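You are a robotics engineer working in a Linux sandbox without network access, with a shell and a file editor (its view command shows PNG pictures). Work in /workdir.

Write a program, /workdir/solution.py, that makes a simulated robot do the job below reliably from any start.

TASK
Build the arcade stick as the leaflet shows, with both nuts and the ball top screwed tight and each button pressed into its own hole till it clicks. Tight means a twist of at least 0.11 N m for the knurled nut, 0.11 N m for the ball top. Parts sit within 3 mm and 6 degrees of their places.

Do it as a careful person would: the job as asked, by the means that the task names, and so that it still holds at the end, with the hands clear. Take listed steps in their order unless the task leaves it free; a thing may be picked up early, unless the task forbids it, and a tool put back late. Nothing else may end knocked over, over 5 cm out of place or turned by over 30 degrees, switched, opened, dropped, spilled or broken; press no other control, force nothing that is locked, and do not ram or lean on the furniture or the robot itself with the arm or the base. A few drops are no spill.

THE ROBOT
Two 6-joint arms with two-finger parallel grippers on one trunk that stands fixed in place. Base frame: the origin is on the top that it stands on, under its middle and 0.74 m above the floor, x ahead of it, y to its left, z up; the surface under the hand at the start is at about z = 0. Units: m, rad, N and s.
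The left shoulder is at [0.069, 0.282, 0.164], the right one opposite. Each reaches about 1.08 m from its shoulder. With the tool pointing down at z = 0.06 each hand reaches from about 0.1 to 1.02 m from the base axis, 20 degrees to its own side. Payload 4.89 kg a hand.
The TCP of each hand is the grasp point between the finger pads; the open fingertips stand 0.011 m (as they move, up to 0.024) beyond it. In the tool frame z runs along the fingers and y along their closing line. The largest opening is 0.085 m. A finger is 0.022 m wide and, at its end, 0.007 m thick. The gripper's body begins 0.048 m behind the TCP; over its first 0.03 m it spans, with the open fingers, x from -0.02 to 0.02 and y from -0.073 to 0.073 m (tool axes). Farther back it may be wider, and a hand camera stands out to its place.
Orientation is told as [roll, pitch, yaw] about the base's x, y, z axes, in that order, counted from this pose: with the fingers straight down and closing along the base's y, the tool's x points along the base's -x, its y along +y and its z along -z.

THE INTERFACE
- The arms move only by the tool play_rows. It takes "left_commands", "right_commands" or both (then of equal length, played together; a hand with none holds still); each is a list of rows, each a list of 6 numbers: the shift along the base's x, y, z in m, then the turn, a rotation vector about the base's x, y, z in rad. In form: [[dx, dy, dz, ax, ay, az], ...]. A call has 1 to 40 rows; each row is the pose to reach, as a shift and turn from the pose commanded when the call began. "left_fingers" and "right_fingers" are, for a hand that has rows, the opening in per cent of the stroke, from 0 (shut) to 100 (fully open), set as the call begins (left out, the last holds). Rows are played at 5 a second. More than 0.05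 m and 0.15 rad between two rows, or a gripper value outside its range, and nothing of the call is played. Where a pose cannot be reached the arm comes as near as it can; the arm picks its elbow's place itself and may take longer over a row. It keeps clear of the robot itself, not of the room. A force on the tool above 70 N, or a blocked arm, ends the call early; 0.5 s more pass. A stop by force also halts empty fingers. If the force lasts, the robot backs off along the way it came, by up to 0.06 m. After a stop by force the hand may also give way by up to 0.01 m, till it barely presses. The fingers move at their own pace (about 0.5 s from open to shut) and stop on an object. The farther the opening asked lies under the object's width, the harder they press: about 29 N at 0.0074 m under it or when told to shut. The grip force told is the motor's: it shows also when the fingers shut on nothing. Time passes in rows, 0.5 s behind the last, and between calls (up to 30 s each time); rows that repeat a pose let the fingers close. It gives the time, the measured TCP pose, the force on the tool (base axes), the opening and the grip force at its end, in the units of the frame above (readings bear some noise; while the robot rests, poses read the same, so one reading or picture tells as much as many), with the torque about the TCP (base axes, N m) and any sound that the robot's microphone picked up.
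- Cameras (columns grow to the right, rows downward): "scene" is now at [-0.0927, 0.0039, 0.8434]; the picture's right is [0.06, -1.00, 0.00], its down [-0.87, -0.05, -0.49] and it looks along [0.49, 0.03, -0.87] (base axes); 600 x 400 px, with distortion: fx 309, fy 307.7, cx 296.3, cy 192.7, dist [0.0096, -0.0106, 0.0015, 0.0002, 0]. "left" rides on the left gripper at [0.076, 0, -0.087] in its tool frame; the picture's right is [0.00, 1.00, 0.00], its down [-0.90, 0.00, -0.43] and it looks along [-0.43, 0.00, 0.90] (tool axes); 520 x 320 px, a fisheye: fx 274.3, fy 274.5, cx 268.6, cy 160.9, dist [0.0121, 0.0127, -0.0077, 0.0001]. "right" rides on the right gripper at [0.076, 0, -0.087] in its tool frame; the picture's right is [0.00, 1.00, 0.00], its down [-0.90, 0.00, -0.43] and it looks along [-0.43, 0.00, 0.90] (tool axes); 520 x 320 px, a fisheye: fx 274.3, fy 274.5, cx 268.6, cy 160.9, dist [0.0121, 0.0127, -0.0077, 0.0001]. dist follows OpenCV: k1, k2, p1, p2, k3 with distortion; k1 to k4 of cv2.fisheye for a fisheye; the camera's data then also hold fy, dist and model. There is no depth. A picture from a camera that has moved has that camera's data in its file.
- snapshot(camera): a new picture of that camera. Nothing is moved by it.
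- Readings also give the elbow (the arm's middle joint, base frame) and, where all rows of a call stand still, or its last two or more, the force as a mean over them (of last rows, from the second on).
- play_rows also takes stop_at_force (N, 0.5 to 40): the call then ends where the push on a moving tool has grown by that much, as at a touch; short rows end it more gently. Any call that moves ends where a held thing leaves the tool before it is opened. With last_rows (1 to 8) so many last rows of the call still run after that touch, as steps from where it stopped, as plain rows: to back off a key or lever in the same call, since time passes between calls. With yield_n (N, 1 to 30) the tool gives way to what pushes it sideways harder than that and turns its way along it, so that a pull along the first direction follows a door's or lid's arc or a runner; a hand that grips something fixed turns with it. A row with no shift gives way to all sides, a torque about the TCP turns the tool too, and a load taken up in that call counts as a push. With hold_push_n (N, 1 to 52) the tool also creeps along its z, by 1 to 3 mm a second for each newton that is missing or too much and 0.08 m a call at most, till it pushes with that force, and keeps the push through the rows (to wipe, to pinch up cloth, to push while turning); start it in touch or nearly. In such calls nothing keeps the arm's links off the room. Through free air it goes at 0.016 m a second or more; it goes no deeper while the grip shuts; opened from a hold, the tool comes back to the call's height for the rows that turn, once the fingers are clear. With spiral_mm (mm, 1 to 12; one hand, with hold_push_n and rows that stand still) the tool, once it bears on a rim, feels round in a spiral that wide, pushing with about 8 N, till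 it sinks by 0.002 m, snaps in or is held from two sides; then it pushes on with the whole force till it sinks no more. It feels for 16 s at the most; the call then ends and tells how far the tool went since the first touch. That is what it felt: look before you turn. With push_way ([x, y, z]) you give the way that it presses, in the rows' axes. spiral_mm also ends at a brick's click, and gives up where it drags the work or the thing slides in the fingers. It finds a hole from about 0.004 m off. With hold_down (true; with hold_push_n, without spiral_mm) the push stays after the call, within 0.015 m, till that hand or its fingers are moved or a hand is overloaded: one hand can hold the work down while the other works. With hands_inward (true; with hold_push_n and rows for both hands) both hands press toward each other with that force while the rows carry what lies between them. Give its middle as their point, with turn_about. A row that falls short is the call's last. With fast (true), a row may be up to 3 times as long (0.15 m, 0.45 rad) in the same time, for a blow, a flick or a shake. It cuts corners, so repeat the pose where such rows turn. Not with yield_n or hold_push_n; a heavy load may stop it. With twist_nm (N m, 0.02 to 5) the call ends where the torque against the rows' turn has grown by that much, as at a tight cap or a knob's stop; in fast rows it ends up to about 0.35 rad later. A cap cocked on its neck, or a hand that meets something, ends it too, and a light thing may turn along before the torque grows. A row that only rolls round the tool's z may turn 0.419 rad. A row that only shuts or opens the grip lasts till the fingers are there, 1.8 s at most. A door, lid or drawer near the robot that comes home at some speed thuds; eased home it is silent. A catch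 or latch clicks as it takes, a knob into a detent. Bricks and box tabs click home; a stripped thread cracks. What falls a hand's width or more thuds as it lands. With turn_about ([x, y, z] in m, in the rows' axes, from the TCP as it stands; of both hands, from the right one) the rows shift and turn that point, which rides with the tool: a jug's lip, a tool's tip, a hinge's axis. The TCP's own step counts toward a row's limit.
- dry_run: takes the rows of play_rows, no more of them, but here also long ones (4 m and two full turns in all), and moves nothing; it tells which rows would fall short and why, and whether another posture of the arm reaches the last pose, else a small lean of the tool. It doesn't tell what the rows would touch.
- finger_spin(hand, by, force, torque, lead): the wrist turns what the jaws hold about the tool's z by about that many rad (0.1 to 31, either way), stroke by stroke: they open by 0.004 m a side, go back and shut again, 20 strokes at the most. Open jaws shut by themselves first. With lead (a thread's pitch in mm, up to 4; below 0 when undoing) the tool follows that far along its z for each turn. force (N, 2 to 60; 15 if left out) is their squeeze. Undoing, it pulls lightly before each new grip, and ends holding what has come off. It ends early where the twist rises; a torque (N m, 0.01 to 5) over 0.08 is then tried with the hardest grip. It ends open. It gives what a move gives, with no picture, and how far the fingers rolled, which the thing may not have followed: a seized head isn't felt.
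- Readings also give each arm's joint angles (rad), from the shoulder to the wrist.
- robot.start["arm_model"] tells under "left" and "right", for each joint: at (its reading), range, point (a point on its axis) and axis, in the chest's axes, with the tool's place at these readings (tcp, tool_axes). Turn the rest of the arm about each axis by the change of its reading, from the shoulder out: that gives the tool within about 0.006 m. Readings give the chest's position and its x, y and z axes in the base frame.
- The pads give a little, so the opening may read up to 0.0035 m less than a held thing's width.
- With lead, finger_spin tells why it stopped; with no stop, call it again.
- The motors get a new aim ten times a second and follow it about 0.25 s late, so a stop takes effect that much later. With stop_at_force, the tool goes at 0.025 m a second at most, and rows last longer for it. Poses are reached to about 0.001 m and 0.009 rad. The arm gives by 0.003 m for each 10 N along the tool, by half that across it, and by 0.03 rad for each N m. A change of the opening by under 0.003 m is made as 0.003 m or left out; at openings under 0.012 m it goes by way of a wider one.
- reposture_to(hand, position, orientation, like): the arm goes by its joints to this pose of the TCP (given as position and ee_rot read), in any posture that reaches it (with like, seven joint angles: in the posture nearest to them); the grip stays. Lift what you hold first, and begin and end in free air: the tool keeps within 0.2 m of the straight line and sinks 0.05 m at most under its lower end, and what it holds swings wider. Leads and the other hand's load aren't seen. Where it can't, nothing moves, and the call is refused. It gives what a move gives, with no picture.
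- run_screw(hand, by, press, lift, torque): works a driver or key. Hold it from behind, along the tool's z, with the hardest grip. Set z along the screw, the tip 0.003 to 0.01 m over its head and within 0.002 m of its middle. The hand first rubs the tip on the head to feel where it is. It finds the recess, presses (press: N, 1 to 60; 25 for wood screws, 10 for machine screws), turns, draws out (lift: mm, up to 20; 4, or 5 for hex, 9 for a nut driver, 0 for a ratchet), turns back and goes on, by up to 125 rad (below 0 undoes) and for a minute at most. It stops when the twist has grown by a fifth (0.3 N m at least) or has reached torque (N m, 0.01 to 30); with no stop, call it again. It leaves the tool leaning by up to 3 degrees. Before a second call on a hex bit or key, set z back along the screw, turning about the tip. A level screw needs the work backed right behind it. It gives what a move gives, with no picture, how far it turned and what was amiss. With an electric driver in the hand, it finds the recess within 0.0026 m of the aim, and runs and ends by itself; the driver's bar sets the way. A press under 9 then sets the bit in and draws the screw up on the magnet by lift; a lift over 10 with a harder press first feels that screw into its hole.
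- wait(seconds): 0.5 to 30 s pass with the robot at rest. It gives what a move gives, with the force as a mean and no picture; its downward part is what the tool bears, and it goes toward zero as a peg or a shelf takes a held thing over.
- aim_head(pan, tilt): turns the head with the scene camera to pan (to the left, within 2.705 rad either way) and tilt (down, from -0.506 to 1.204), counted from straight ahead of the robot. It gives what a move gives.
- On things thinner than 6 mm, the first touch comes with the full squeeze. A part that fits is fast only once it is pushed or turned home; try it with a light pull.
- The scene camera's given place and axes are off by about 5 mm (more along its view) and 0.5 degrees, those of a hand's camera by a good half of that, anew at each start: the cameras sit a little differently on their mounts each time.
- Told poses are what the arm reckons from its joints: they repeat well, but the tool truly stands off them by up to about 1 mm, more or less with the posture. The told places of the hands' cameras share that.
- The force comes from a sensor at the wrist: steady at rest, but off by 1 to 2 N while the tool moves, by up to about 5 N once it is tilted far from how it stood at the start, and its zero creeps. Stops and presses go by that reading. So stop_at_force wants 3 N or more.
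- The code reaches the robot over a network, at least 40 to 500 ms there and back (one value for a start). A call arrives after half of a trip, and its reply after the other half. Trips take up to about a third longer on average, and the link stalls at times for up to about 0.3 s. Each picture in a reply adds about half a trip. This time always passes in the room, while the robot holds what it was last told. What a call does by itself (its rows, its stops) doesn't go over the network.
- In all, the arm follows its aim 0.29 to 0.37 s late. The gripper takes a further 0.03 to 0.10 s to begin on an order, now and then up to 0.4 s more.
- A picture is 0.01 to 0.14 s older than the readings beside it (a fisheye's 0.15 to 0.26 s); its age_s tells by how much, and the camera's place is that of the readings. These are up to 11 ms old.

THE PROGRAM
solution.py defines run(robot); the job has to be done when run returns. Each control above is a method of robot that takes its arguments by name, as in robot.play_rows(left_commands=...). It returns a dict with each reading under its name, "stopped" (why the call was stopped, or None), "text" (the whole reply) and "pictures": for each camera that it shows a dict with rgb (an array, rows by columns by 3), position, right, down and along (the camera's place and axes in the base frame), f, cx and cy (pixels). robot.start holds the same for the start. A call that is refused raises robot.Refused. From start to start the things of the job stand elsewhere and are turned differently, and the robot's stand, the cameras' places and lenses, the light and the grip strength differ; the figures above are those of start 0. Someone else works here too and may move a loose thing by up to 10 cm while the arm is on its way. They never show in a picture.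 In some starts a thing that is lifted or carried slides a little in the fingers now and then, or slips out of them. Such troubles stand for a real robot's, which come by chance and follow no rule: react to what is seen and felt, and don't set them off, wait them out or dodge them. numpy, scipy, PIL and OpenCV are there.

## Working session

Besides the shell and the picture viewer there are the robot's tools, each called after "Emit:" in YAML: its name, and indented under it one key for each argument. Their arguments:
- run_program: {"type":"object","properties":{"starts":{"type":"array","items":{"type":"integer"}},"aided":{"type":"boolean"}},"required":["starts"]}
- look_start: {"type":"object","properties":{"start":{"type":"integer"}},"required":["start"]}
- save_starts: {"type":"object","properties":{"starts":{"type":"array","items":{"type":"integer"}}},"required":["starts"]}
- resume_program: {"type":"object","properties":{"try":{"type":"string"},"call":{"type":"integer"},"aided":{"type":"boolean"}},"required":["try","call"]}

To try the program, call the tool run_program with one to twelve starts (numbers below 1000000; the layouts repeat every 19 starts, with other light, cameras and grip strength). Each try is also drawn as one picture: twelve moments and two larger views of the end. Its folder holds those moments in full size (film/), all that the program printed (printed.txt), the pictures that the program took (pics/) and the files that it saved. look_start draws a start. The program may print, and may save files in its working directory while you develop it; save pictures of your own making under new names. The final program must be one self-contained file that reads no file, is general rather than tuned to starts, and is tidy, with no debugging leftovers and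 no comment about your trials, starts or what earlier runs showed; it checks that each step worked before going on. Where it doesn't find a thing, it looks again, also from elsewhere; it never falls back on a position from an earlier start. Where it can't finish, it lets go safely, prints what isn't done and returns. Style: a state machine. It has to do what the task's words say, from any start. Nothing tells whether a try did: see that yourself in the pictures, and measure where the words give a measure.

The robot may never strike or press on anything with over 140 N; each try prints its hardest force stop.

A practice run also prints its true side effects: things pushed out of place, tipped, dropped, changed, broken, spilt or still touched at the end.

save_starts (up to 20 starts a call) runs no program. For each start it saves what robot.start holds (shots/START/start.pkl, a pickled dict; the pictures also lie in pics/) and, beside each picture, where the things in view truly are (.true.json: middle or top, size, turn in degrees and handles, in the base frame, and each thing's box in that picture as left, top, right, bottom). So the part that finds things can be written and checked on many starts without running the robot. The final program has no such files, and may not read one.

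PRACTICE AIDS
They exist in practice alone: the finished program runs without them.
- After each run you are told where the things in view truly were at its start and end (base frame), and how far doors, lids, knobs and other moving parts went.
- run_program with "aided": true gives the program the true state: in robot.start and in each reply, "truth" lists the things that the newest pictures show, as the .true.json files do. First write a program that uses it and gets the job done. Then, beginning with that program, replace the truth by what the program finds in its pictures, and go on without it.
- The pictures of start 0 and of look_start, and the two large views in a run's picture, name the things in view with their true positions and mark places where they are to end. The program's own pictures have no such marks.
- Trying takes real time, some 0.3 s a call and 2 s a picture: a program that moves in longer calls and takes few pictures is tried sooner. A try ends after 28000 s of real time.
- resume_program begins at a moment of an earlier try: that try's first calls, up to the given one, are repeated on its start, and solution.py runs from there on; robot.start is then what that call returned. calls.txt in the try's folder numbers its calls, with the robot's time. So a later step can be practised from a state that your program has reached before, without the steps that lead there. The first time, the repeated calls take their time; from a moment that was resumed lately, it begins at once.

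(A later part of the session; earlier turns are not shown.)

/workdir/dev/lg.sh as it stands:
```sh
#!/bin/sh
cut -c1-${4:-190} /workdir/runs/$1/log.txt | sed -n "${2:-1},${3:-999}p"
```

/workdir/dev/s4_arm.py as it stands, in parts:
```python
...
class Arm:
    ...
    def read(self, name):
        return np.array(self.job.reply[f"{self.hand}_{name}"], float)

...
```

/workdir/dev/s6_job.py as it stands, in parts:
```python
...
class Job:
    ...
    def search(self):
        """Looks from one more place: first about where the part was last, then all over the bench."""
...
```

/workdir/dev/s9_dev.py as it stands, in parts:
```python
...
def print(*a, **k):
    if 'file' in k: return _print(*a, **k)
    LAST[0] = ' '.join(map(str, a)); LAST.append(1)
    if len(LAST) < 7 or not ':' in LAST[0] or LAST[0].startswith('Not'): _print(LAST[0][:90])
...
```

Emit:
run_program:
  starts: [9500,9501,9502,9503,9504,9505,9506,9507,9508,9509,9510,9511]

```text
start 9500: the program ran to its end; ended at 1500 s after 603 calls; force stops 0; side effects: none; picture: runs/048_start9500/film.png
truly, at the start (base frame, m): arcade stick case middle [0.363, 0.0, 0.034], turned -91.0 degrees; lever unit middle [0.43, 0.214, 0.041], turned 72.0 degrees; shaft cover middle [0.285, 0.328, 0.02], turned -167.0 degrees; dust washer middle [0.376, 0.3, 0.018], turned -91.0 degrees; knurled nut middle [0.25, 0.185, 0.012], turned -116.0 degrees; knurled nut middle [0.25, 0.257, 0.012], turned -145.0 degrees; ball top middle [0.435, 0.313, 0.021], turned -19.0 degrees; small start button middle [0.489, 0.035, 0.019], turned -68.0 degrees; green arcade button middle [0.464, -0.312, 0.019], turned 59.0 degrees; yellow arcade button middle [0.36, -0.185, 0.019], turned -91.0 degrees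; red arcade button middle [0.249, -0.235, 0.019], turned 115.0 degrees; white arcade button middle [0.241, -0.301, 0.019], turned 163.0 degrees; blue arcade button middle [0.285, -0.184, 0.019], turned -91.0 degrees; orange arcade button middle [0.39, -0.31, 0.019], turned 143.0 degrees; arcade stick leaflet middle [0.625, 0.0, 0.133], turned -90.0 degrees; microfibre cloth middle [0.453, 0.472, 0.019], its own corners [[0.443, 0.539, 0.001], [0.343, 0.473, 0.01], [0.379, 0.451, 0.049], [0.596, 0.472, 0.001]], 28% lying open
truly, at the end (base frame, m): arcade stick case middle [0.361, 0.001, 0.034], turned -90.0 degrees; lever unit middle [0.352, 0.063, 0.059], turned 90.0 degrees; shaft cover middle [0.352, 0.063, 0.071], turned -178.0 degrees; dust washer middle [0.352, 0.063, 0.057], turned -101.0 degrees; knurled nut middle [0.312, 0.063, 0.062], turned -99.0 degrees; knurled nut middle [0.392, 0.063, 0.062], turned 150.0 degrees; ball top middle [0.352, 0.063, 0.104], turned -5.0 degrees; small start button middle [0.419, 0.005, 0.047], turned -100.0 degrees; green arcade button middle [0.369, -0.021, 0.047], turned 99.0 degrees; yellow arcade button middle [0.381, -0.058, 0.047], turned -71.0 degrees; red arcade button middle [0.377, -0.095, 0.047], turned 135.0 degrees; white arcade button middle [0.33, -0.021, 0.047], turned -142.0 degrees; blue arcade button middle [0.342, -0.058, 0.047], turned -80.0 degrees; orange arcade button middle [0.338, -0.095, 0.047], turned 173.0 degrees; microfibre cloth middle [0.453, 0.472, 0.019], its own corners [[0.443, 0.539, 0.001], [0.343, 0.473, 0.01], [0.379, 0.451, 0.049], [0.596, 0.472, 0.001]], 28% lying open; grey job tray middle [0.363, 0.0, 0.011], turned -91.0 degrees
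The arcade stick is built.

start 9501: the program ran to its end; ended at 1575 s after 659 calls; force stops 0; side effects: none; picture: runs/048_start9501/film.png
truly, at the start (base frame, m): arcade stick case middle [0.37, 0.05, 0.034], turned -90.0 degrees; lever unit middle [0.42, 0.25, 0.041], turned -90.0 degrees; shaft cover middle [0.222, 0.437, 0.015], turned 95.0 degrees; dust washer middle [0.38, 0.35, 0.018], turned -90.0 degrees; knurled nut middle [0.271, 0.26, 0.012], turned 93.0 degrees; knurled nut middle [0.244, 0.353, 0.012], turned -91.0 degrees; ball top middle [0.487, 0.369, 0.021], turned -14.0 degrees; small start button middle [0.493, -0.05, 0.019], turned 59.0 degrees; green arcade button middle [0.42, -0.29, 0.019], turned -146.0 degrees; yellow arcade button middle [0.37, -0.135, 0.019], turned -90.0 degrees; red arcade button middle [0.295, -0.199, 0.019], turned -90.0 degrees; white arcade button middle [0.122, -0.255, 0.014], turned -104.0 degrees; blue arcade button middle [0.26, -0.134, 0.019], turned 89.0 degrees; orange arcade button middle [0.48, -0.254, 0.019], turned -170.0 degrees; arcade stick leaflet middle [0.625, 0.05, 0.133], turned -90.0 degrees; microfibre cloth middle [0.453, 0.522, 0.019], its own corners [[0.443, 0.589, 0.001], [0.343, 0.523, 0.01], [0.379, 0.502, 0.049], [0.596, 0.522, 0.001]], 28% lying open
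truly, at the end (base frame, m): arcade stick case middle [0.367, 0.051, 0.034], turned -89.0 degrees; lever unit middle [0.358, 0.112, 0.059], turned -89.0 degrees; shaft cover middle [0.358, 0.112, 0.071], turned 104.0 degrees; dust washer middle [0.358, 0.112, 0.057], turned -99.0 degrees; knurled nut middle [0.318, 0.112, 0.062], turned 77.0 degrees; knurled nut middle [0.398, 0.114, 0.062], turned -26.0 degrees; ball top middle [0.358, 0.112, 0.104], turned -19.0 degrees; small start button middle [0.425, 0.056, 0.047], turned 99.0 degrees; green arcade button middle [0.375, 0.029, 0.047], turned -99.0 degrees; yellow arcade button middle [0.388, -0.007, 0.047], turned -82.0 degrees; red arcade button middle [0.385, -0.045, 0.047], turned -81.0 degrees; white arcade button middle [0.336, 0.028, 0.047], turned -83.0 degrees; blue arcade button middle [0.349, -0.008, 0.047], turned 104.0 degrees; orange arcade button middle [0.346, -0.045, 0.047], turned -144.0 degrees; microfibre cloth middle [0.453, 0.522, 0.019], its own corners [[0.443, 0.589, 0.001], [0.343, 0.523, 0.01], [0.379, 0.502, 0.049], [0.596, 0.522, 0.001]], 28% lying open; grey job tray middle [0.37, 0.05, 0.011], turned -90.0 degrees
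The arcade stick is built.

start 9502: the program ran to its end; ended at 1430 s after 590 calls; force stops 0; side effects: none; picture: runs/048_start9502/film.png
truly, at the start (base frame, m): arcade stick case middle [0.32, 0.0, 0.034], turned -90.0 degrees; lever unit middle [0.367, 0.175, 0.041], turned 92.0 degrees; shaft cover middle [0.187, 0.243, 0.02], turned 69.0 degrees; dust washer middle [0.33, 0.3, 0.018], turned -90.0 degrees; knurled nut middle [0.218, 0.192, 0.012], turned 23.0 degrees; knurled nut middle [0.27, 0.262, 0.012], turned -99.0 degrees; ball top middle [0.445, 0.298, 0.021], turned 146.0 degrees; small start button middle [0.387, -0.19, 0.019], turned -100.0 degrees; green arcade button middle [0.372, -0.303, 0.019], turned -35.0 degrees; yellow arcade button middle [0.32, -0.185, 0.019], turned -90.0 degrees; red arcade button middle [0.189, -0.256, 0.019], turned -124.0 degrees; white arcade button middle [0.245, -0.389, 0.014], turned 8.0 degrees; blue arcade button middle [0.224, -0.188, 0.019], turned 57.0 degrees; orange arcade button middle [0.444, -0.325, 0.019], turned 63.0 degrees; arcade stick leaflet middle [0.575, 0.0, 0.133], turned -90.0 degrees; microfibre cloth middle [0.403, 0.472, 0.019], its own corners [[0.393, 0.539, 0.001], [0.293, 0.473, 0.01], [0.329, 0.451, 0.049], [0.546, 0.472, 0.001]], 28% lying open
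truly, at the end (base frame, m): arcade stick case middle [0.317, 0.002, 0.034], turned -89.0 degrees; lever unit middle [0.307, 0.064, 0.059], turned 91.0 degrees; shaft cover middle [0.307, 0.064, 0.071], turned 88.0 degrees; dust washer middle [0.308, 0.065, 0.057], turned -98.0 degrees; knurled nut middle [0.268, 0.063, 0.062], turned -156.0 degrees; knurled nut middle [0.348, 0.065, 0.062], turned -107.0 degrees; ball top middle [0.307, 0.064, 0.104], turned 152.0 degrees; small start button middle [0.375, 0.008, 0.047], turned -81.0 degrees; green arcade button middle [0.326, -0.02, 0.047], turned 4.0 degrees; yellow arcade button middle [0.338, -0.056, 0.047], turned -80.0 degrees; red arcade button middle [0.335, -0.093, 0.047], turned -104.0 degrees; white arcade button middle [0.287, -0.02, 0.047], turned 67.0 degrees; blue arcade button middle [0.299, -0.057, 0.047], turned 67.0 degrees; orange arcade button middle [0.296, -0.094, 0.047], turned 103.0 degrees; microfibre cloth middle [0.403, 0.472, 0.019], its own corners [[0.393, 0.539, 0.001], [0.293, 0.473, 0.01], [0.329, 0.451, 0.049], [0.546, 0.472, 0.001]], 28% lying open; grey job tray middle [0.32, 0.0, 0.011], turned -90.0 degrees
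The arcade stick is built.

start 9503: the program ran to its end; ended at 1651 s after 735 calls; force stops 0; side effects: none; picture: runs/048_start9503/film.png
truly, at the start (base frame, m): arcade stick case middle [0.359, 0.02, 0.034], turned -180.0 degrees; lever unit middle [0.42, 0.15, 0.041], turned -90.0 degrees; shaft cover middle [0.234, 0.275, 0.02], turned 35.0 degrees; dust washer middle [0.381, 0.248, 0.018], turned -87.0 degrees; knurled nut middle [0.3, 0.135, 0.012], turned -90.0 degrees; knurled nut middle [0.283, 0.298, 0.012], turned 132.0 degrees; ball top middle [0.315, 0.241, 0.022], turned -99.0 degrees; small start button middle [0.351, -0.16, 0.019], turned 0.0 degrees; green arcade button middle [0.486, -0.34, 0.019], turned -25.0 degrees; yellow arcade button middle [0.431, -0.103, 0.019], turned -87.0 degrees; red arcade button middle [0.165, -0.299, 0.014], turned 75.0 degrees; white arcade button middle [0.206, -0.451, 0.014], turned -164.0 degrees; blue arcade button middle [0.295, -0.235, 0.019], turned -90.0 degrees; orange arcade button middle [0.407, -0.323, 0.019], turned 148.0 degrees; arcade stick leaflet middle [0.625, -0.05, 0.133], turned -90.0 degrees; microfibre cloth middle [0.453, 0.422, 0.019], its own corners [[0.443, 0.489, 0.001], [0.343, 0.423, 0.01], [0.379, 0.401, 0.049], [0.596, 0.422, 0.001]], 28% lying open
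truly, at the end (base frame, m): arcade stick case middle [0.358, 0.022, 0.034], turned -179.0 degrees; lever unit middle [0.421, 0.031, 0.059], turned -179.0 degrees; shaft cover middle [0.42, 0.031, 0.071], turned -47.0 degrees; dust washer middle [0.42, 0.03, 0.057], turned -165.0 degrees; knurled nut middle [0.421, -0.009, 0.062], turned 157.0 degrees; knurled nut middle [0.42, 0.071, 0.062], turned 32.0 degrees; ball top middle [0.421, 0.031, 0.104], turned 172.0 degrees; small start button middle [0.364, -0.036, 0.047], turned 10.0 degrees; green arcade button middle [0.337, 0.013, 0.047], turned 20.0 degrees; yellow arcade button middle [0.3, 0.0, 0.047], turned -91.0 degrees; red arcade button middle [0.263, 0.004, 0.047], turned 85.0 degrees; white arcade button middle [0.336, 0.052, 0.047], turned -93.0 degrees; blue arcade button middle [0.299, 0.039, 0.047], turned -57.0 degrees; orange arcade button middle [0.262, 0.043, 0.047], turned -157.0 degrees; microfibre cloth middle [0.453, 0.422, 0.019], its own corners [[0.443, 0.489, 0.001], [0.343, 0.423, 0.01], [0.379, 0.401, 0.049], [0.596, 0.422, 0.001]], 28% lying open; grey job tray middle [0.37, -0.05, 0.011], turned -90.0 degrees
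The arcade stick is built.

start 9504: the program ran to its end; ended at 1449 s after 662 calls; force stops 0; side effects: none; picture: runs/048_start9504/film.png
truly, at the start (base frame, m): arcade stick case middle [0.362, -0.098, 0.034], turned -177.0 degrees; lever unit middle [0.42, 0.1, 0.041], turned -90.0 degrees; shaft cover middle [0.255, 0.194, 0.02], turned 167.0 degrees; dust washer middle [0.38, 0.2, 0.018], turned -90.0 degrees; knurled nut middle [0.279, 0.086, 0.012], turned -55.0 degrees; knurled nut middle [0.233, 0.126, 0.012], turned 57.0 degrees; ball top middle [0.367, 0.337, 0.017], turned 5.0 degrees; small start button middle [0.473, -0.271, 0.019], turned 141.0 degrees; green arcade button middle [0.474, -0.333, 0.019], turned -16.0 degrees; yellow arcade button middle [0.419, -0.269, 0.019], turned 9.0 degrees; red arcade button middle [0.253, -0.347, 0.019], turned 24.0 degrees; white arcade button middle [0.315, -0.531, 0.014], turned -54.0 degrees; blue arcade button middle [0.269, -0.287, 0.019], turned 23.0 degrees; orange arcade button middle [0.473, -0.401, 0.019], turned -154.0 degrees; arcade stick leaflet middle [0.625, -0.1, 0.133], turned -90.0 degrees; microfibre cloth middle [0.453, 0.372, 0.019], its own corners [[0.443, 0.439, 0.001], [0.343, 0.375, 0.011], [0.379, 0.353, 0.048], [0.596, 0.372, 0.001]], 28% lying open
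truly, at the end (base frame, m): arcade stick case middle [0.362, -0.096, 0.034], turned -176.0 degrees; lever unit middle [0.423, -0.084, 0.059], turned -176.0 degrees; shaft cover middle [0.422, -0.084, 0.071], turned 110.0 degrees; dust washer middle [0.421, -0.085, 0.057], turned -156.0 degrees; knurled nut middle [0.42, -0.044, 0.062], turned -112.0 degrees; knurled nut middle [0.426, -0.124, 0.062], turned -59.0 degrees; ball top middle [0.423, -0.084, 0.104], turned 105.0 degrees; small start button middle [0.37, -0.154, 0.047], turned 163.0 degrees; green arcade button middle [0.34, -0.106, 0.047], turned 14.0 degrees; yellow arcade button middle [0.304, -0.12, 0.047], turned 29.0 degrees; red arcade button middle [0.267, -0.119, 0.047], turned 70.0 degrees; white arcade button middle [0.338, -0.067, 0.047], turned 29.0 degrees; blue arcade button middle [0.302, -0.081, 0.047], turned 53.0 degrees; orange arcade button middle [0.264, -0.08, 0.047], turned -90.0 degrees; microfibre cloth middle [0.453, 0.372, 0.019], its own corners [[0.443, 0.439, 0.001], [0.342, 0.375, 0.011], [0.379, 0.352, 0.049], [0.596, 0.372, 0.001]], 28% lying open; grey job tray middle [0.37, -0.1, 0.011], turned -90.0 degrees
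The arcade stick is built.

start 9505: the program ran to its end; ended at 1553 s after 671 calls; force stops 0; side effects: none; picture: runs/048_start9505/film.png
truly, at the start (base frame, m): arcade stick case middle [0.37, -0.05, 0.034], turned -90.0 degrees; lever unit middle [0.42, 0.15, 0.041], turned -90.0 degrees; shaft cover middle [0.273, 0.291, 0.02], turned -169.0 degrees; dust washer middle [0.38, 0.25, 0.018], turned -90.0 degrees; knurled nut middle [0.237, 0.165, 0.012], turned -48.0 degrees; knurled nut middle [0.252, 0.253, 0.012], turned -93.0 degrees; ball top middle [0.568, 0.3, 0.017], turned 46.0 degrees; small start button middle [0.418, -0.237, 0.019], turned -172.0 degrees; green arcade button middle [0.491, -0.315, 0.019], turned 51.0 degrees; yellow arcade button middle [0.37, -0.235, 0.019], turned -90.0 degrees; red arcade button middle [0.285, -0.312, 0.019], turned 87.0 degrees; white arcade button middle [0.302, -0.459, 0.014], turned 39.0 degrees; blue arcade button middle [0.157, -0.245, 0.014], turned -114.0 degrees; orange arcade button middle [0.412, -0.386, 0.019], turned -32.0 degrees; arcade stick leaflet middle [0.625, -0.05, 0.133], turned -90.0 degrees; grey job tray middle [0.37, -0.05, 0.011], turned -90.0 degrees
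truly, at the end (base frame, m): arcade stick case middle [0.368, -0.049, 0.034], turned -89.0 degrees; lever unit middle [0.358, 0.013, 0.059], turned -89.0 degrees; shaft cover middle [0.358, 0.013, 0.071], turned -175.0 degrees; dust washer middle [0.359, 0.014, 0.057], turned -89.0 degrees; knurled nut middle [0.319, 0.012, 0.062], turned 105.0 degrees; knurled nut middle [0.399, 0.014, 0.062], turned -99.0 degrees; ball top middle [0.358, 0.013, 0.104], turned -63.0 degrees; small start button middle [0.426, -0.044, 0.047], turned -140.0 degrees; green arcade button middle [0.376, -0.071, 0.047], turned 90.0 degrees; yellow arcade button middle [0.389, -0.108, 0.047], turned -70.0 degrees; red arcade button middle [0.385, -0.145, 0.047], turned 117.0 degrees; white arcade button middle [0.337, -0.071, 0.047], turned 120.0 degrees; blue arcade button middle [0.35, -0.108, 0.047], turned -104.0 degrees; orange arcade button middle [0.346, -0.145, 0.047], turned 19.0 degrees; microfibre cloth middle [0.453, 0.422, 0.019], its own corners [[0.443, 0.489, 0.001], [0.343, 0.423, 0.01], [0.379, 0.401, 0.049], [0.596, 0.422, 0.001]], 28% lying open; grey job tray middle [0.37, -0.05, 0.011], turned -90.0 degrees
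The arcade stick is built.

start 9506: the program ran to its end; ended at 1437 s after 631 calls; force stops 0; side effects: none; picture: runs/048_start9506/film.png
truly, at the start (base frame, m): arcade stick case middle [0.37, -0.05, 0.034], turned -90.0 degrees; lever unit middle [0.46, 0.147, 0.041], turned 3.0 degrees; shaft cover middle [0.317, 0.345, 0.015], turned -160.0 degrees; dust washer middle [0.38, 0.25, 0.018], turned -90.0 degrees; knurled nut middle [0.322, 0.172, 0.012], turned 37.0 degrees; knurled nut middle [0.16, 0.176, 0.007], turned 132.0 degrees; ball top middle [0.43, 0.242, 0.022], turned 87.0 degrees; small start button middle [0.419, -0.25, 0.019], turned -54.0 degrees; green arcade button middle [0.455, -0.327, 0.019], turned 3.0 degrees; yellow arcade button middle [0.492, -0.096, 0.019], turned 100.0 degrees; red arcade button middle [0.295, -0.299, 0.019], turned -90.0 degrees; white arcade button middle [0.312, -0.379, 0.019], turned 89.0 degrees; blue arcade button middle [0.295, -0.235, 0.019], turned -90.0 degrees; orange arcade button middle [0.345, -0.321, 0.019], turned -2.0 degrees; arcade stick leaflet middle [0.625, -0.05, 0.133], turned -90.0 degrees; microfibre cloth middle [0.453, 0.422, 0.019], its own corners [[0.443, 0.489, 0.001], [0.343, 0.423, 0.01], [0.379, 0.401, 0.049], [0.596, 0.422, 0.001]], 28% lying open
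truly, at the end (base frame, m): arcade stick case middle [0.369, -0.049, 0.034], turned -89.0 degrees; lever unit middle [0.36, 0.013, 0.059], turned 91.0 degrees; shaft cover middle [0.359, 0.013, 0.071], turned -179.0 degrees; dust washer middle [0.359, 0.013, 0.057], turned -89.0 degrees; knurled nut middle [0.32, 0.013, 0.062], turned 44.0 degrees; knurled nut middle [0.4, 0.013, 0.062], turned 156.0 degrees; ball top middle [0.36, 0.013, 0.104], turned 6.0 degrees; small start button middle [0.427, -0.044, 0.047], turned -19.0 degrees; green arcade button middle [0.377, -0.071, 0.047], turned 40.0 degrees; yellow arcade button middle [0.389, -0.108, 0.047], turned 155.0 degrees; red arcade button middle [0.386, -0.145, 0.047], turned -60.0 degrees; white arcade button middle [0.338, -0.071, 0.047], turned 149.0 degrees; blue arcade button middle [0.35, -0.108, 0.047], turned -69.0 degrees; orange arcade button middle [0.347, -0.145, 0.047], turned 38.0 degrees; microfibre cloth middle [0.453, 0.422, 0.019], its own corners [[0.443, 0.489, 0.001], [0.343, 0.423, 0.01], [0.379, 0.401, 0.049], [0.596, 0.422, 0.001]], 28% lying open; grey job tray middle [0.37, -0.05, 0.011], turned -90.0 degrees
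The arcade stick is built.

start 9507: the program ran to its end; ended at 1565 s after 703 calls; force stops 0; side effects: none; picture: runs/048_start9507/film.png
truly, at the start (base frame, m): arcade stick case middle [0.37, 0.0, 0.034], turned -90.0 degrees; lever unit middle [0.469, 0.218, 0.041], turned 176.0 degrees; shaft cover middle [0.262, 0.296, 0.02], turned 123.0 degrees; dust washer middle [0.38, 0.3, 0.018], turned -90.0 degrees; knurled nut middle [0.164, 0.196, 0.007], turned -105.0 degrees; knurled nut middle [0.309, 0.224, 0.012], turned -76.0 degrees; ball top middle [0.478, 0.342, 0.021], turned 23.0 degrees; small start button middle [0.485, -0.19, 0.019], turned -114.0 degrees; green arcade button middle [0.343, -0.34, 0.019], turned -84.0 degrees; yellow arcade button middle [0.498, -0.099, 0.019], turned 0.0 degrees; red arcade button middle [0.269, -0.247, 0.019], turned -169.0 degrees; white arcade button middle [0.204, -0.385, 0.014], turned 67.0 degrees; blue arcade button middle [0.295, -0.185, 0.019], turned -90.0 degrees; orange arcade button middle [0.415, -0.282, 0.019], turned -38.0 degrees; arcade stick leaflet middle [0.625, 0.0, 0.133], turned -90.0 degrees; microfibre cloth middle [0.453, 0.472, 0.019], its own corners [[0.443, 0.539, 0.001], [0.343, 0.473, 0.01], [0.379, 0.452, 0.049], [0.596, 0.472, 0.001]], 28% lying open
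truly, at the end (base frame, m): arcade stick case middle [0.367, 0.009, 0.034], turned -89.0 degrees; lever unit middle [0.357, 0.071, 0.059], turned 91.0 degrees; shaft cover middle [0.357, 0.071, 0.071], turned 148.0 degrees; dust washer middle [0.357, 0.071, 0.057], turned -69.0 degrees; knurled nut middle [0.318, 0.07, 0.062], turned 68.0 degrees; knurled nut middle [0.397, 0.072, 0.062], turned -72.0 degrees; ball top middle [0.357, 0.071, 0.104], turned -40.0 degrees; small start button middle [0.425, 0.014, 0.047], turned -93.0 degrees; green arcade button middle [0.375, -0.013, 0.047], turned -29.0 degrees; yellow arcade button middle [0.388, -0.049, 0.047], turned 50.0 degrees; red arcade button middle [0.385, -0.087, 0.047], turned -150.0 degrees; white arcade button middle [0.336, -0.014, 0.047], turned 114.0 degrees; blue arcade button middle [0.349, -0.05, 0.047], turned -80.0 degrees; orange arcade button middle [0.346, -0.087, 0.047], turned -9.0 degrees; microfibre cloth middle [0.453, 0.472, 0.019], its own corners [[0.443, 0.539, 0.001], [0.343, 0.473, 0.01], [0.379, 0.452, 0.049], [0.596, 0.472, 0.001]], 28% lying open; grey job tray middle [0.37, 0.0, 0.011], turned -90.0 degrees
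pick: the knurled nut left the fingers
insert: the dust washer stopped at 28.8 mm
insert: the ball top stopped at 42.1 mm
The arcade stick is built.

start 9508: the program ran to its end; ended at 1445 s after 622 calls; force stops 0; side effects: none; picture: runs/048_start9508/film.png
truly, at the start (base frame, m): arcade stick case middle [0.32, -0.05, 0.034], turned -90.0 degrees; lever unit middle [0.323, 0.167, 0.041], turned 0.0 degrees; shaft cover middle [0.16, 0.297, 0.015], turned -144.0 degrees; dust washer middle [0.33, 0.25, 0.018], turned -90.0 degrees; knurled nut middle [0.25, 0.135, 0.012], turned -90.0 degrees; knurled nut middle [0.267, 0.292, 0.012], turned 180.0 degrees; ball top middle [0.44, 0.274, 0.021], turned -27.0 degrees; small start button middle [0.412, -0.27, 0.019], turned 100.0 degrees; green arcade button middle [0.413, -0.32, 0.019], turned -84.0 degrees; yellow arcade button middle [0.412, -0.216, 0.019], turned 173.0 degrees; red arcade button middle [0.245, -0.299, 0.019], turned -90.0 degrees; white arcade button middle [0.245, -0.363, 0.019], turned -90.0 degrees; blue arcade button middle [0.214, -0.24, 0.019], turned 160.0 degrees; orange arcade button middle [0.343, -0.332, 0.019], turned -72.0 degrees; arcade stick leaflet middle [0.575, -0.05, 0.133], turned -90.0 degrees; microfibre cloth middle [0.403, 0.422, 0.019], its own corners [[0.393, 0.489, 0.001], [0.293, 0.423, 0.01], [0.329, 0.401, 0.049], [0.546, 0.422, 0.001]], 28% lying open
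truly, at the end (base frame, m): arcade stick case middle [0.318, -0.05, 0.034], turned -89.0 degrees; lever unit middle [0.309, 0.012, 0.059], turned 91.0 degrees; shaft cover middle [0.309, 0.012, 0.071], turned -88.0 degrees; dust washer middle [0.309, 0.012, 0.057], turned -89.0 degrees; knurled nut middle [0.349, 0.013, 0.062], turned -60.0 degrees; knurled nut middle [0.269, 0.012, 0.062], turned 78.0 degrees; ball top middle [0.309, 0.012, 0.104], turned 148.0 degrees; small start button middle [0.376, -0.045, 0.047], turned 130.0 degrees; green arcade button middle [0.327, -0.071, 0.047], turned -20.0 degrees; yellow arcade button middle [0.339, -0.108, 0.047], turned -116.0 degrees; red arcade button middle [0.336, -0.145, 0.047], turned -60.0 degrees; white arcade button middle [0.288, -0.072, 0.047], turned -23.0 degrees; blue arcade button middle [0.3, -0.109, 0.047], turned 179.0 degrees; orange arcade button middle [0.297, -0.146, 0.047], turned -32.0 degrees; microfibre cloth middle [0.403, 0.422, 0.019], its own corners [[0.393, 0.489, 0.001], [0.293, 0.423, 0.01], [0.329, 0.401, 0.049], [0.546, 0.422, 0.001]], 28% lying open; grey job tray middle [0.32, -0.05, 0.011], turned -90.0 degrees
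pick: the fingers closed to 0.0 mm on the knurled nut
The arcade stick is built.

start 9509: the program ran to its end; ended at 1448 s after 595 calls; force stops 0; side effects: none; picture: runs/048_start9509/film.png
truly, at the start (base frame, m): arcade stick case middle [0.37, -0.1, 0.034], turned -90.0 degrees; lever unit middle [0.455, 0.121, 0.041], turned 5.0 degrees; shaft cover middle [0.292, 0.292, 0.015], turned 112.0 degrees; dust washer middle [0.38, 0.2, 0.018], turned -90.0 degrees; knurled nut middle [0.249, 0.086, 0.012], turned 39.0 degrees; knurled nut middle [0.165, 0.15, 0.007], turned -110.0 degrees; ball top middle [0.464, 0.24, 0.021], turned 105.0 degrees; small start button middle [0.488, -0.113, 0.019], turned -100.0 degrees; green arcade button middle [0.346, -0.422, 0.019], turned 85.0 degrees; yellow arcade button middle [0.37, -0.285, 0.019], turned -90.0 degrees; red arcade button middle [0.241, -0.324, 0.019], turned 87.0 degrees; white arcade button middle [0.24, -0.386, 0.019], turned 10.0 degrees; blue arcade button middle [0.295, -0.285, 0.019], turned -90.0 degrees; orange arcade button middle [0.456, -0.397, 0.019], turned -109.0 degrees; arcade stick leaflet middle [0.625, -0.1, 0.133], turned -90.0 degrees; microfibre cloth middle [0.453, 0.372, 0.019], its own corners [[0.443, 0.439, 0.001], [0.343, 0.373, 0.01], [0.379, 0.351, 0.049], [0.596, 0.372, 0.001]], 28% lying open
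truly, at the end (base frame, m): arcade stick case middle [0.369, -0.098, 0.034], turned -89.0 degrees; lever unit middle [0.36, -0.036, 0.059], turned 91.0 degrees; shaft cover middle [0.36, -0.037, 0.071], turned 76.0 degrees; dust washer middle [0.359, -0.037, 0.057], turned -95.0 degrees; knurled nut middle [0.4, -0.035, 0.062], turned 41.0 degrees; knurled nut middle [0.32, -0.036, 0.062], turned -100.0 degrees; ball top middle [0.36, -0.036, 0.104], turned 19.0 degrees; small start button middle [0.427, -0.093, 0.047], turned -89.0 degrees; green arcade button middle [0.377, -0.12, 0.047], turned 143.0 degrees; yellow arcade button middle [0.389, -0.156, 0.047], turned -76.0 degrees; red arcade button middle [0.386, -0.193, 0.047], turned 113.0 degrees; white arcade button middle [0.338, -0.12, 0.047], turned 44.0 degrees; blue arcade button middle [0.35, -0.157, 0.047], turned -75.0 degrees; orange arcade button middle [0.347, -0.194, 0.047], turned -71.0 degrees; microfibre cloth middle [0.453, 0.372, 0.019], its own corners [[0.443, 0.439, 0.001], [0.343, 0.373, 0.01], [0.379, 0.351, 0.049], [0.596, 0.372, 0.001]], 28% lying open; grey job tray middle [0.37, -0.1, 0.011], turned -90.0 degrees
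The arcade stick is built.

start 9510: the program ran to its end; ended at 1419 s after 620 calls; force stops 0; side effects: none; picture: runs/048_start9510/film.png
truly, at the start (base frame, m): arcade stick case middle [0.37, -0.05, 0.034], turned -90.0 degrees; lever unit middle [0.42, 0.15, 0.041], turned -90.0 degrees; shaft cover middle [0.304, 0.293, 0.02], turned 167.0 degrees; dust washer middle [0.38, 0.25, 0.018], turned -90.0 degrees; knurled nut middle [0.209, 0.152, 0.007], turned 124.0 degrees; knurled nut middle [0.252, 0.268, 0.012], turned 101.0 degrees; ball top middle [0.595, 0.339, 0.017], turned -68.0 degrees; small start button middle [0.321, -0.216, 0.019], turned 89.0 degrees; green arcade button middle [0.452, -0.328, 0.019], turned 48.0 degrees; yellow arcade button middle [0.48, -0.216, 0.019], turned -61.0 degrees; red arcade button middle [0.276, -0.303, 0.019], turned 159.0 degrees; white arcade button middle [0.316, -0.478, 0.014], turned 32.0 degrees; blue arcade button middle [0.269, -0.23, 0.019], turned -137.0 degrees; orange arcade button middle [0.387, -0.324, 0.019], turned 72.0 degrees; arcade stick leaflet middle [0.625, -0.05, 0.133], turned -90.0 degrees; grey job tray middle [0.37, -0.05, 0.011], turned -90.0 degrees
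truly, at the end (base frame, m): arcade stick case middle [0.369, -0.049, 0.034], turned -89.0 degrees; lever unit middle [0.359, 0.013, 0.059], turned -89.0 degrees; shaft cover middle [0.359, 0.012, 0.071], turned 178.0 degrees; dust washer middle [0.359, 0.012, 0.057], turned -89.0 degrees; knurled nut middle [0.4, 0.013, 0.062], turned 119.0 degrees; knurled nut middle [0.32, 0.012, 0.062], turned 90.0 degrees; ball top middle [0.359, 0.013, 0.104], turned -74.0 degrees; small start button middle [0.427, -0.044, 0.047], turned 59.0 degrees; green arcade button middle [0.377, -0.071, 0.047], turned 89.0 degrees; yellow arcade button middle [0.389, -0.108, 0.047], turned -41.0 degrees; red arcade button middle [0.386, -0.145, 0.047], turned -171.0 degrees; white arcade button middle [0.338, -0.072, 0.047], turned 110.0 degrees; blue arcade button middle [0.35, -0.108, 0.047], turned -117.0 degrees; orange arcade button middle [0.347, -0.145, 0.047], turned 112.0 degrees; microfibre cloth middle [0.453, 0.422, 0.019], its own corners [[0.443, 0.489, 0.001], [0.343, 0.423, 0.01], [0.379, 0.401, 0.049], [0.596, 0.422, 0.001]], 28% lying open; grey job tray middle [0.37, -0.05, 0.011], turned -90.0 degrees
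The arcade stick is built.

start 9511: the program ran to its end; ended at 1561 s after 687 calls; force stops 0; side effects: none; picture: runs/048_start9511/film.png
truly, at the start (base frame, m): arcade stick case middle [0.37, 0.0, 0.034], turned -90.0 degrees; lever unit middle [0.42, 0.2, 0.041], turned -90.0 degrees; shaft cover middle [0.306, 0.249, 0.02], turned -24.0 degrees; dust washer middle [0.38, 0.3, 0.018], turned -90.0 degrees; knurled nut middle [0.345, 0.226, 0.012], turned -64.0 degrees; knurled nut middle [0.195, 0.314, 0.008], turned -104.0 degrees; ball top middle [0.477, 0.342, 0.022], turned 150.0 degrees; small start button middle [0.494, -0.051, 0.019], turned -24.0 degrees; green arcade button middle [0.459, -0.294, 0.019], turned -25.0 degrees; yellow arcade button middle [0.382, -0.169, 0.019], turned 163.0 degrees; red arcade button middle [0.149, -0.232, 0.014], turned -120.0 degrees; white arcade button middle [0.336, -0.33, 0.019], turned 115.0 degrees; blue arcade button middle [0.295, -0.185, 0.019], turned -90.0 degrees; orange arcade button middle [0.37, -0.249, 0.019], turned -90.0 degrees; arcade stick leaflet middle [0.625, 0.0, 0.133], turned -90.0 degrees; microfibre cloth middle [0.453, 0.472, 0.019], its own corners [[0.443, 0.539, 0.001], [0.343, 0.473, 0.01], [0.379, 0.451, 0.049], [0.596, 0.472, 0.001]], 28% lying open
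truly, at the end (base frame, m): arcade stick case middle [0.368, 0.002, 0.034], turned -89.0 degrees; lever unit middle [0.358, 0.063, 0.059], turned -89.0 degrees; shaft cover middle [0.358, 0.063, 0.071], turned -12.0 degrees; dust washer middle [0.359, 0.063, 0.057], turned -99.0 degrees; knurled nut middle [0.319, 0.063, 0.062], turned -64.0 degrees; knurled nut middle [0.399, 0.064, 0.062], turned -107.0 degrees; ball top middle [0.358, 0.063, 0.104], turned -175.0 degrees; small start button middle [0.426, 0.007, 0.047], turned 1.0 degrees; green arcade button middle [0.376, -0.02, 0.047], turned 7.0 degrees; yellow arcade button middle [0.389, -0.057, 0.047], turned 143.0 degrees; red arcade button middle [0.386, -0.094, 0.047], turned -112.0 degrees; white arcade button middle [0.337, -0.021, 0.047], turned 165.0 degrees; blue arcade button middle [0.35, -0.058, 0.047], turned -80.0 degrees; orange arcade button middle [0.347, -0.095, 0.047], turned -60.0 degrees; microfibre cloth middle [0.453, 0.472, 0.019], its own corners [[0.443, 0.539, 0.001], [0.343, 0.473, 0.01], [0.379, 0.451, 0.049], [0.596, 0.472, 0.001]], 28% lying open; grey job tray middle [0.37, 0.0, 0.011], turned -90.0 degrees
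pick: the fingers closed to 0.0 mm on the knurled nut
The arcade stick is built.
```

```bash
cd /workdir; dev/lg.sh 048_start9507 1 72 165
```

```text
16 t26 p4 c4 calibrate mount [ 0.8  0.5 -5.2 -2.7 -0.8 -0.4] case [  369.2    -0.6    53.  -1575.9]
31 t51 p9 c9 survey tray [370.2   0.1   0. ] ora0.91 sta0.87 yel0.85 sha0.61 sha0.62 bal0.71 blu0.86 gre0.79 red0.83 sha0.52 sha0.54 whi0.56 sta0.56 knu0.51 sha0.45 
45 t74 p13 c4 calibrate mount [ 0.4 -0.4 -3.1  1.   7.7  3.7] case [  370.      0.3    53.  -1577. ]
60 t99 p18 c8 survey tray [368.2   0.4   0. ] ora0.91 sta0.89 yel0.89 sha0.57 sha0.64 bal0.71 blu0.72 gre0.79 red0.83 sha0.52 sha0.54 whi0.56 sta0.56 knu0.38 sta0.45
70 p21 refuted lever unit [467.9 219.1  37.2] ax [  0   0 100] s0.86
80 t129 p24 c6 find lever unit [395.6 198.   37.2] ax [  0   0 100] s0.78
86 t143 p24 c0 pick w 8.8 tilt 0 held [ -0.4  -0.  -28.1]
89 t147 p25 c0 carry w 8.8 dx -0.0 lever unit [ -0.5   0.  -28.1] ax [  0   0 100] s0.44
    row 22 (left hand): touch z 83.0 w 8.8 F [-0.4 -0.3  0. ]
94 t157 p25 c0 insert z 83.0
99 t164 p26 c0 verify judge lever unit [361.9  63.6  55.5] ax [  0   0 100] s0.51 off [-0.2  0.7  0. ] turned 0
115 t179 p29 c7 find knurled nut [164.7 196.7   6.2] ax [  0   0 100] s0.62
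    row 3 (left hand): the held thing left the tool z 38.3 w 0.0 F [ 0.2 -0.3 -0.2]
120 t193 p29 c1 pick TROUBLE  the knurled nut left the fingers
140 t214 p33 c6 find knurled nut [163.9 196.    6.2] ax [  0   0 100] s0.64
152 t231 p33 c1 pick w 16.4 tilt 17 held [  0.8   0.  -23.3]
    row 11 (left hand): touch z 33.6 w 16.4 F [-0.1  0.4 -0.6]
159 t248 p34 c3 set_down at [456.3 190.1  11.1] tilt 17
169 t260 p37 c7 find knurled nut [456.  190.5  11.4] ax [  0   0 100] s0.70
175 t275 p37 c1 pick w 15.2 tilt 0 held [ -0.2  -0.  -21.9]
178 t278 p38 c0 carry w 15.2 dx 0.2 knurled nut [ -0.   -0.  -21.9] ax [  0   0 100] s0.60
    row 8 (left hand): touch z 89.0 w 15.6 F [0.2 0.2 0.5]
181 t283 p38 c0 insert z 89.0
    [] rolled 19.024 z 85.1 w 24.8 F [ 0.2 -0.4  0.3]
    [] rolled 18.85 z 83.7 w 24.8 F [-0.2 -0.2 -0.3]
    ['stopped: the twist at the wrist rose to the torque asked for'] rolled 3.176 z 83.7 w 24.8 F [-0.6  0.1 -0.2]
190 t450 p39 c0 verify judge knurled nut [321.6  64.4  62. ] ax [  0   0 100] s0.71 off [0.2 0.2 0.4] turned 41
200 t465 p42 c7 find knurled nut [309.2 224.9  11.4] ax [  0   0 100] s0.71
206 t480 p42 c1 pick w 16.8 tilt 0 held [ -0.3   0.  -20.7]
209 t482 p43 c0 carry w 16.8 dx 0.3 knurled nut [ -0.   -0.  -20.7] ax [  0   0 100] s0.56
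    row 7 (left hand): touch z 87.6 w 16.4 F [0.1 0.3 0.4]
214 t489 p43 c0 insert z 87.6
    [] rolled 18.85 z 84.7 w 25.6 F [0.1 0.1 0.3]
    [] rolled 18.85 z 81.9 w 24.8 F [-0.2 -0.1 -0.1]
    ['stopped: the twist at the wrist rose to the torque asked for'] rolled 0.157 z 83.8 w 24.8 F [0.3 0.1 0.1]
222 t644 p44 c0 verify judge knurled nut [400.8  64.4  62.3] ax [  0   0 100] s0.83 off [ 0.1 -0.   0.6] turned 38
232 t658 p47 c8 find shaft cover [262.  296.8  20.4] ax [  0   0 100] s0.87
238 t673 p47 c1 pick w 13.2 tilt 0 held [  0.2  -0.  -26.5]
241 t676 p48 c0 carry w 13.2 dx 0.4 shaft cover [  0.6   0.  -26.5] ax [  0   0 100] s0.65
    row 27 (left hand): touch z 97.0 w 13.2 F [ 0.  -0.7  1.1]
246 t688 p48 c0 insert z 97.0
251 t693 p49 c0 verify judge shaft cover [360.7  64.7  71.8] ax [  0   0 100] s0.81 off [ 0.2 -0.4  1.1] turned 0
261 t706 p52 c5 find dust washer [379.9 300.8  18. ] ax [  0   0 100] s0.86
267 t720 p52 c0 pick w 38.4 tilt 0 held [ -0.1  -0.  -18.7]
270 t723 p53 c0 carry w 38.4 dx 0.5 dust washer [  0.3  -0.  -18.7] ax [  0   0 100] s0.82
    row 14 (left hand): touch z 102.0 w 38.0 F [0.  0.1 1.3]
    the left: [-0.0012, -0.0012, -0.0005]; row 5 (left hand): sank/held z 101.5 w 36.0 F [-0.1  0.4  0.4]
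277 t738 p53 c0 insert TROUBLE  the dust washer stopped at 28.8 mm
280 t740 p54 c0 carry w 36.0 dx 2.5 dust washer [  2.3  -0.  -18.7] ax [  0   0 100] s0.08
    row 11 (left hand): touch z 109.4 w 36.0 F [-0.1 -0.1  1. ]
    the left: [-0.0003, -0.0009, -0.0083]; row 5 (left hand): sank/held z 100.7 w 36.0 F [ 0.3 -0.2  1.9]
    row 3 (left hand): touch z 100.7 w 36.0 F [ 0.2 -0.2  1.5]
285 t751 p54 c0 insert z 100.7
297 t769 p55 c0 verify judge dust washer [361.   64.2  56. ] ax [  0   0 100] s0.84 off [ 0.6 -0.9 -0.5] turned 0
307 t780 p58 c3 find ball top [478.1 342.1  21.3] ax [  0   0 100] s0.88
313 t796 p58 c1 pick w 34.8 tilt 17 held [ -0.2   0.  -13.7]
322 t813 p60 c0 inspect True ball top [ -0.2   0.  -13.7] ax [27  0 96] s0.88
    row 11 (left hand): touch z 34.5 w 34.8 F [-0.2 -0.3  1.6]
330 t831 p61 c2 set_down at [368.1 195.9  21.2] tilt 16
340 t841 p64 c4 find ball top [367.4 196.1  21.2] ax [  0   0 100] s0.86
346 t854 p64 c1 pick w 34.4 tilt 0 held [ -0.1  -0.  -13. ]
356 t873 p66 c0 inspect True ball top [ -0.1  -0.  -13. ] ax [ -3   0 100] s0.86
359 t878 p67 c0 carry w 34.0 dx 0.6 ball top [  0.5   0.  -13. ] ax [ -3   0 100] s0.57
    row 7 (left hand): touch z 124.1 w 34.0 F [ 0.4 -0.3  1.1]
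    the left: [-0.0014, 0.0036, -0.0007] z 123.3 w 33.6 F [-3.6  0.4  4.2]
364 t902 p67 c0 insert TROUBLE  the ball top stopped at 42.1 mm
    row 11 (left hand): touch z 34.9 w 33.6 F [ 0.  -0.2  0.8]
371 t916 p68 c2 set_down at [290.  200.3  21.9] tilt 2
381 t926 p71 c4 find ball top [289.4 200.6  21.4] ax [  0   0 100] s0.89
387 t940 p71 c1 pick w 34.0 tilt 0 held [ -0.2  -0.  -13.2]
397 t958 p73 c0 inspect True ball top [ -0.2  -0.  -13.2] ax [ -3  -2 100] s0.89
400 t963 p74 c0 carry w 33.6 dx 0.9 ball top [  0.7  -0.  -13.2] ax [ -3  -2 100] s0.60
```

```bash
cd /workdir; cat > /tmp/st.py <<'E'
import glob,re,numpy as np
rows={'ball top':[], 'knurled nut':[], 'dust washer':[], 'shaft cover':[]}
foot={'ball top':15.2,'knurled nut':6.15,'dust washer':1,'shaft cover':15.2}
for f in sorted(glob.glob('runs/0[2-9]*/log.txt')):
    L=open(f).read().split('\n')
    for i,l in enumerate(L):
        m=re.search(r'carry w \S+ dx \S+ (ball top|knurled nut|dust washer|shaft cover) \[\s*(\S+)\s+(\S+)\s+(\S+?)\s*\]',l)
        if m and 'SLID' not in l and i+2<len(L):
            t=re.search(r'touch z (\S+)',L[i+1])
            if not t: continue
            h=float(t.group(1))+float(m.group(4))-foot[m.group(1)]-53
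            sp=re.search(r'the (?:left|right): \[(.*?)\]',L[i+2])
            nxt=next(x for x in L[i+1:] if ' insert ' in x)
            rows[m.group(1)].append((round(h,1),f.split('/')[1],sp and sp.group(1),'held' in L[i+2],'TROUBLE' in nxt))
for k,v in rows.items():
    hs=np.array([r[0] for r in v if not r[2]])
    print(k,len(v),'no spiral:',len(hs),np.percentile(hs,[0,5,25,50,75,95,100]).round(1))
    for r in sorted(r for r in v if r[2] or r[4]): print('   ',r)
E
python3 /tmp/st.py
```

```text
ball top 93 no spiral: 83 [39.  40.9 41.3 41.7 41.9 42.4 42.6]
    (42.7, '037_start20063', '-0.0001, -0.0009, 0.0001', True, False)
    (42.9, '048_start9505', '-0.0001, 0.0009, 0.0001', True, False)
    (42.9, '048_start9507', '-0.0014, 0.0036, -0.0007', False, True)
    (43.0, '023_start3818', '0.0002, 0.0003, -0.0003', True, False)
    (43.0, '030_start7603', '-0.0007, 0.0019, -0.0012', True, False)
    (43.0, '048_start9507', '-0.0001, 0.0, 0.0', True, False)
    (43.1, '030_start7608', '0.0, 0.0001, -0.0001', True, False)
    (43.3, '029_start5717', '-0.001, 0.0025, 0.0014', False, True)
    (43.4, '038_start20101', '-0.0001, 0.0, 0.0', True, False)
    (43.5, '023_start27', '-0.0008, 0.0004, -0.0008', False, False)
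knurled nut 186 no spiral: 178 [6.1 7.1 7.4 7.4 7.6 7.9 8.3]
    (8.4, '038_start20068', '0.0006, 0.0008, 0.0001', True, False)
    (8.4, '038_start20093', '-0.0001, 0.0, -0.0001', True, False)
    (9.1, '023_start3810', '-0.0003, 0.0007, 0.0001', True, False)
    (9.1, '048_start9500', '-0.0005, -0.0006, 0.0', True, False)
    (9.3, '026_start7', '-0.0009, 0.0005, 0.0', True, False)
    (9.3, '037_start20063', '-0.0024, -0.0001, -0.0019', True, False)
    (9.4, '037_start20004', '-0.001, 0.0002, -0.0018', True, False)
    (9.9, '030_start7603', '0.0005, 0.0004, 0.0', True, False)
dust washer 92 no spiral: 66 [4.6 5.1 5.6 5.8 6.  6.5 6.8]
    (29.3, '048_start9507', '-0.0012, -0.0012, -0.0005', True, True)
    (31.9, '038_start20101', '0.0005, -0.0003, -0.0268', True, False)
    (32.0, '023_start3812', '0.0005, 0.0018, -0.0259', True, False)
    (32.4, '029_start5701', '0.0005, -0.0002, -0.0261', True, False)
    (32.4, '038_start20040', '0.0002, -0.0006, 0.0', True, False)
    (32.5, '023_start3818', '-0.0002, 0.0017, -0.0275', True, False)
    (32.6, '024_start15', '-0.0017, -0.0003, 0.0001', False, False)
    (32.6, '038_start20068', '0.0008, -0.0005, -0.027', True, False)
    (32.7, '029_start5717', '0.0001, 0.0004, -0.0274', True, False)
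    (32.7, '030_start7608', '0.0006, -0.0001, -0.0271', True, False)
    (32.7, '037_start20063', '-0.0003, -0.0019, -0.0271', True, False)
    (32.7, '039_start15200', '-0.0004, 0.0009, 0.0001', False, False)
    (32.8, '023_start21', '0.0006, 0.0028, -0.0274', True, False)
    (32.8, '024_start8', '0.0007, 0.0024, -0.0271', True, False)
    (32.8, '030_start7603', '-0.0005, 0.001, -0.0276', True, False)
    (32.8, '038_start20093', '0.0026, -0.0008, 0.0001', True, False)
    (32.8, '039_start15209', '-0.0001, 0.002, -0.0268', True, False)
    (32.9, '023_start3810', '0.0003, 0.0016, -0.0267', True, False)
    (32.9, '037_start20077', '0.0006, 0.0004, -0.0271', True, False)
    (32.9, '038_start20012', '0.0004, -0.0001, -0.0267', True, False)
    (33.0, '039_start20023', '-0.0006, -0.0001, -0.0267', True, False)
    (33.1, '026_start13', '0.0004, 0.0003, -0.0268', True, False)
    (33.1, '029_start5709', '-0.0005, 0.0011, -0.027', True, False)
    (34.4, '020_start5', '-0.0029, -0.0004, -0.0304', True, False)
    (34.7, '021_start24', '-0.0004, -0.0003, -0.0071', True, False)
    (36.7, '048_start9507', '-0.0003, -0.0009, -0.0083', True, False)
shaft cover 71 no spiral: 51 [2.2 2.3 2.6 2.6 2.7 2.9 7.3]
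    (32.4, '030_start7608', '0.0004, -0.0008, -0.0186', True, False)
    (32.5, '024_start8', '-0.0002, 0.0023, 0.0001', True, False)
    (32.5, '048_start9506', '0.0003, 0.0009, -0.0302', True, False)
    (32.6, '023_start3814', '-0.0005, 0.0009, -0.0001', True, False)
    (32.6, '030_start7603', '0.0005, 0.0011, -0.0139', True, False)
    (32.7, '029_start5709', '0.0003, 0.0008, -0.0002', True, False)
    (32.7, '048_start9508', '-0.0006, 0.0005, -0.0302', True, False)
    (32.8, '021_start24', '-0.0012, 0.0, -0.0002', True, False)
    (32.8, '029_start5702', '-0.0005, 0.0005, -0.0303', True, False)
    (32.8, '039_start15202', '-0.0004, 0.0008, -0.0002', True, False)
    (32.9, '023_start3818', '-0.0003, 0.0012, -0.0305', True, False)
    (32.9, '030_start7614', '-0.0002, 0.0005, -0.0303', True, False)
    (33.0, '030_start5718', '-0.0003, 0.0005, -0.0001', True, False)
    (33.1, '021_start19', '-0.0002, 0.0002, -0.0307', True, False)
    (33.1, '023_start3812', '0.0001, 0.0009, -0.0305', True, False)
    (33.1, '038_start20012', '0.0, 0.0007, -0.0305', True, False)
    (33.2, '023_start21', '-0.0005, 0.0009, -0.0308', True, False)
    (33.3, '037_start20063', '-0.0001, -0.0006, -0.0303', True, False)
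    (33.4, '023_start3810', '-0.0006, 0.0008, -0.0305', True, False)
    (33.7, '029_start5707', '-0.0007, 0.0011, -0.0312', True, False)
```

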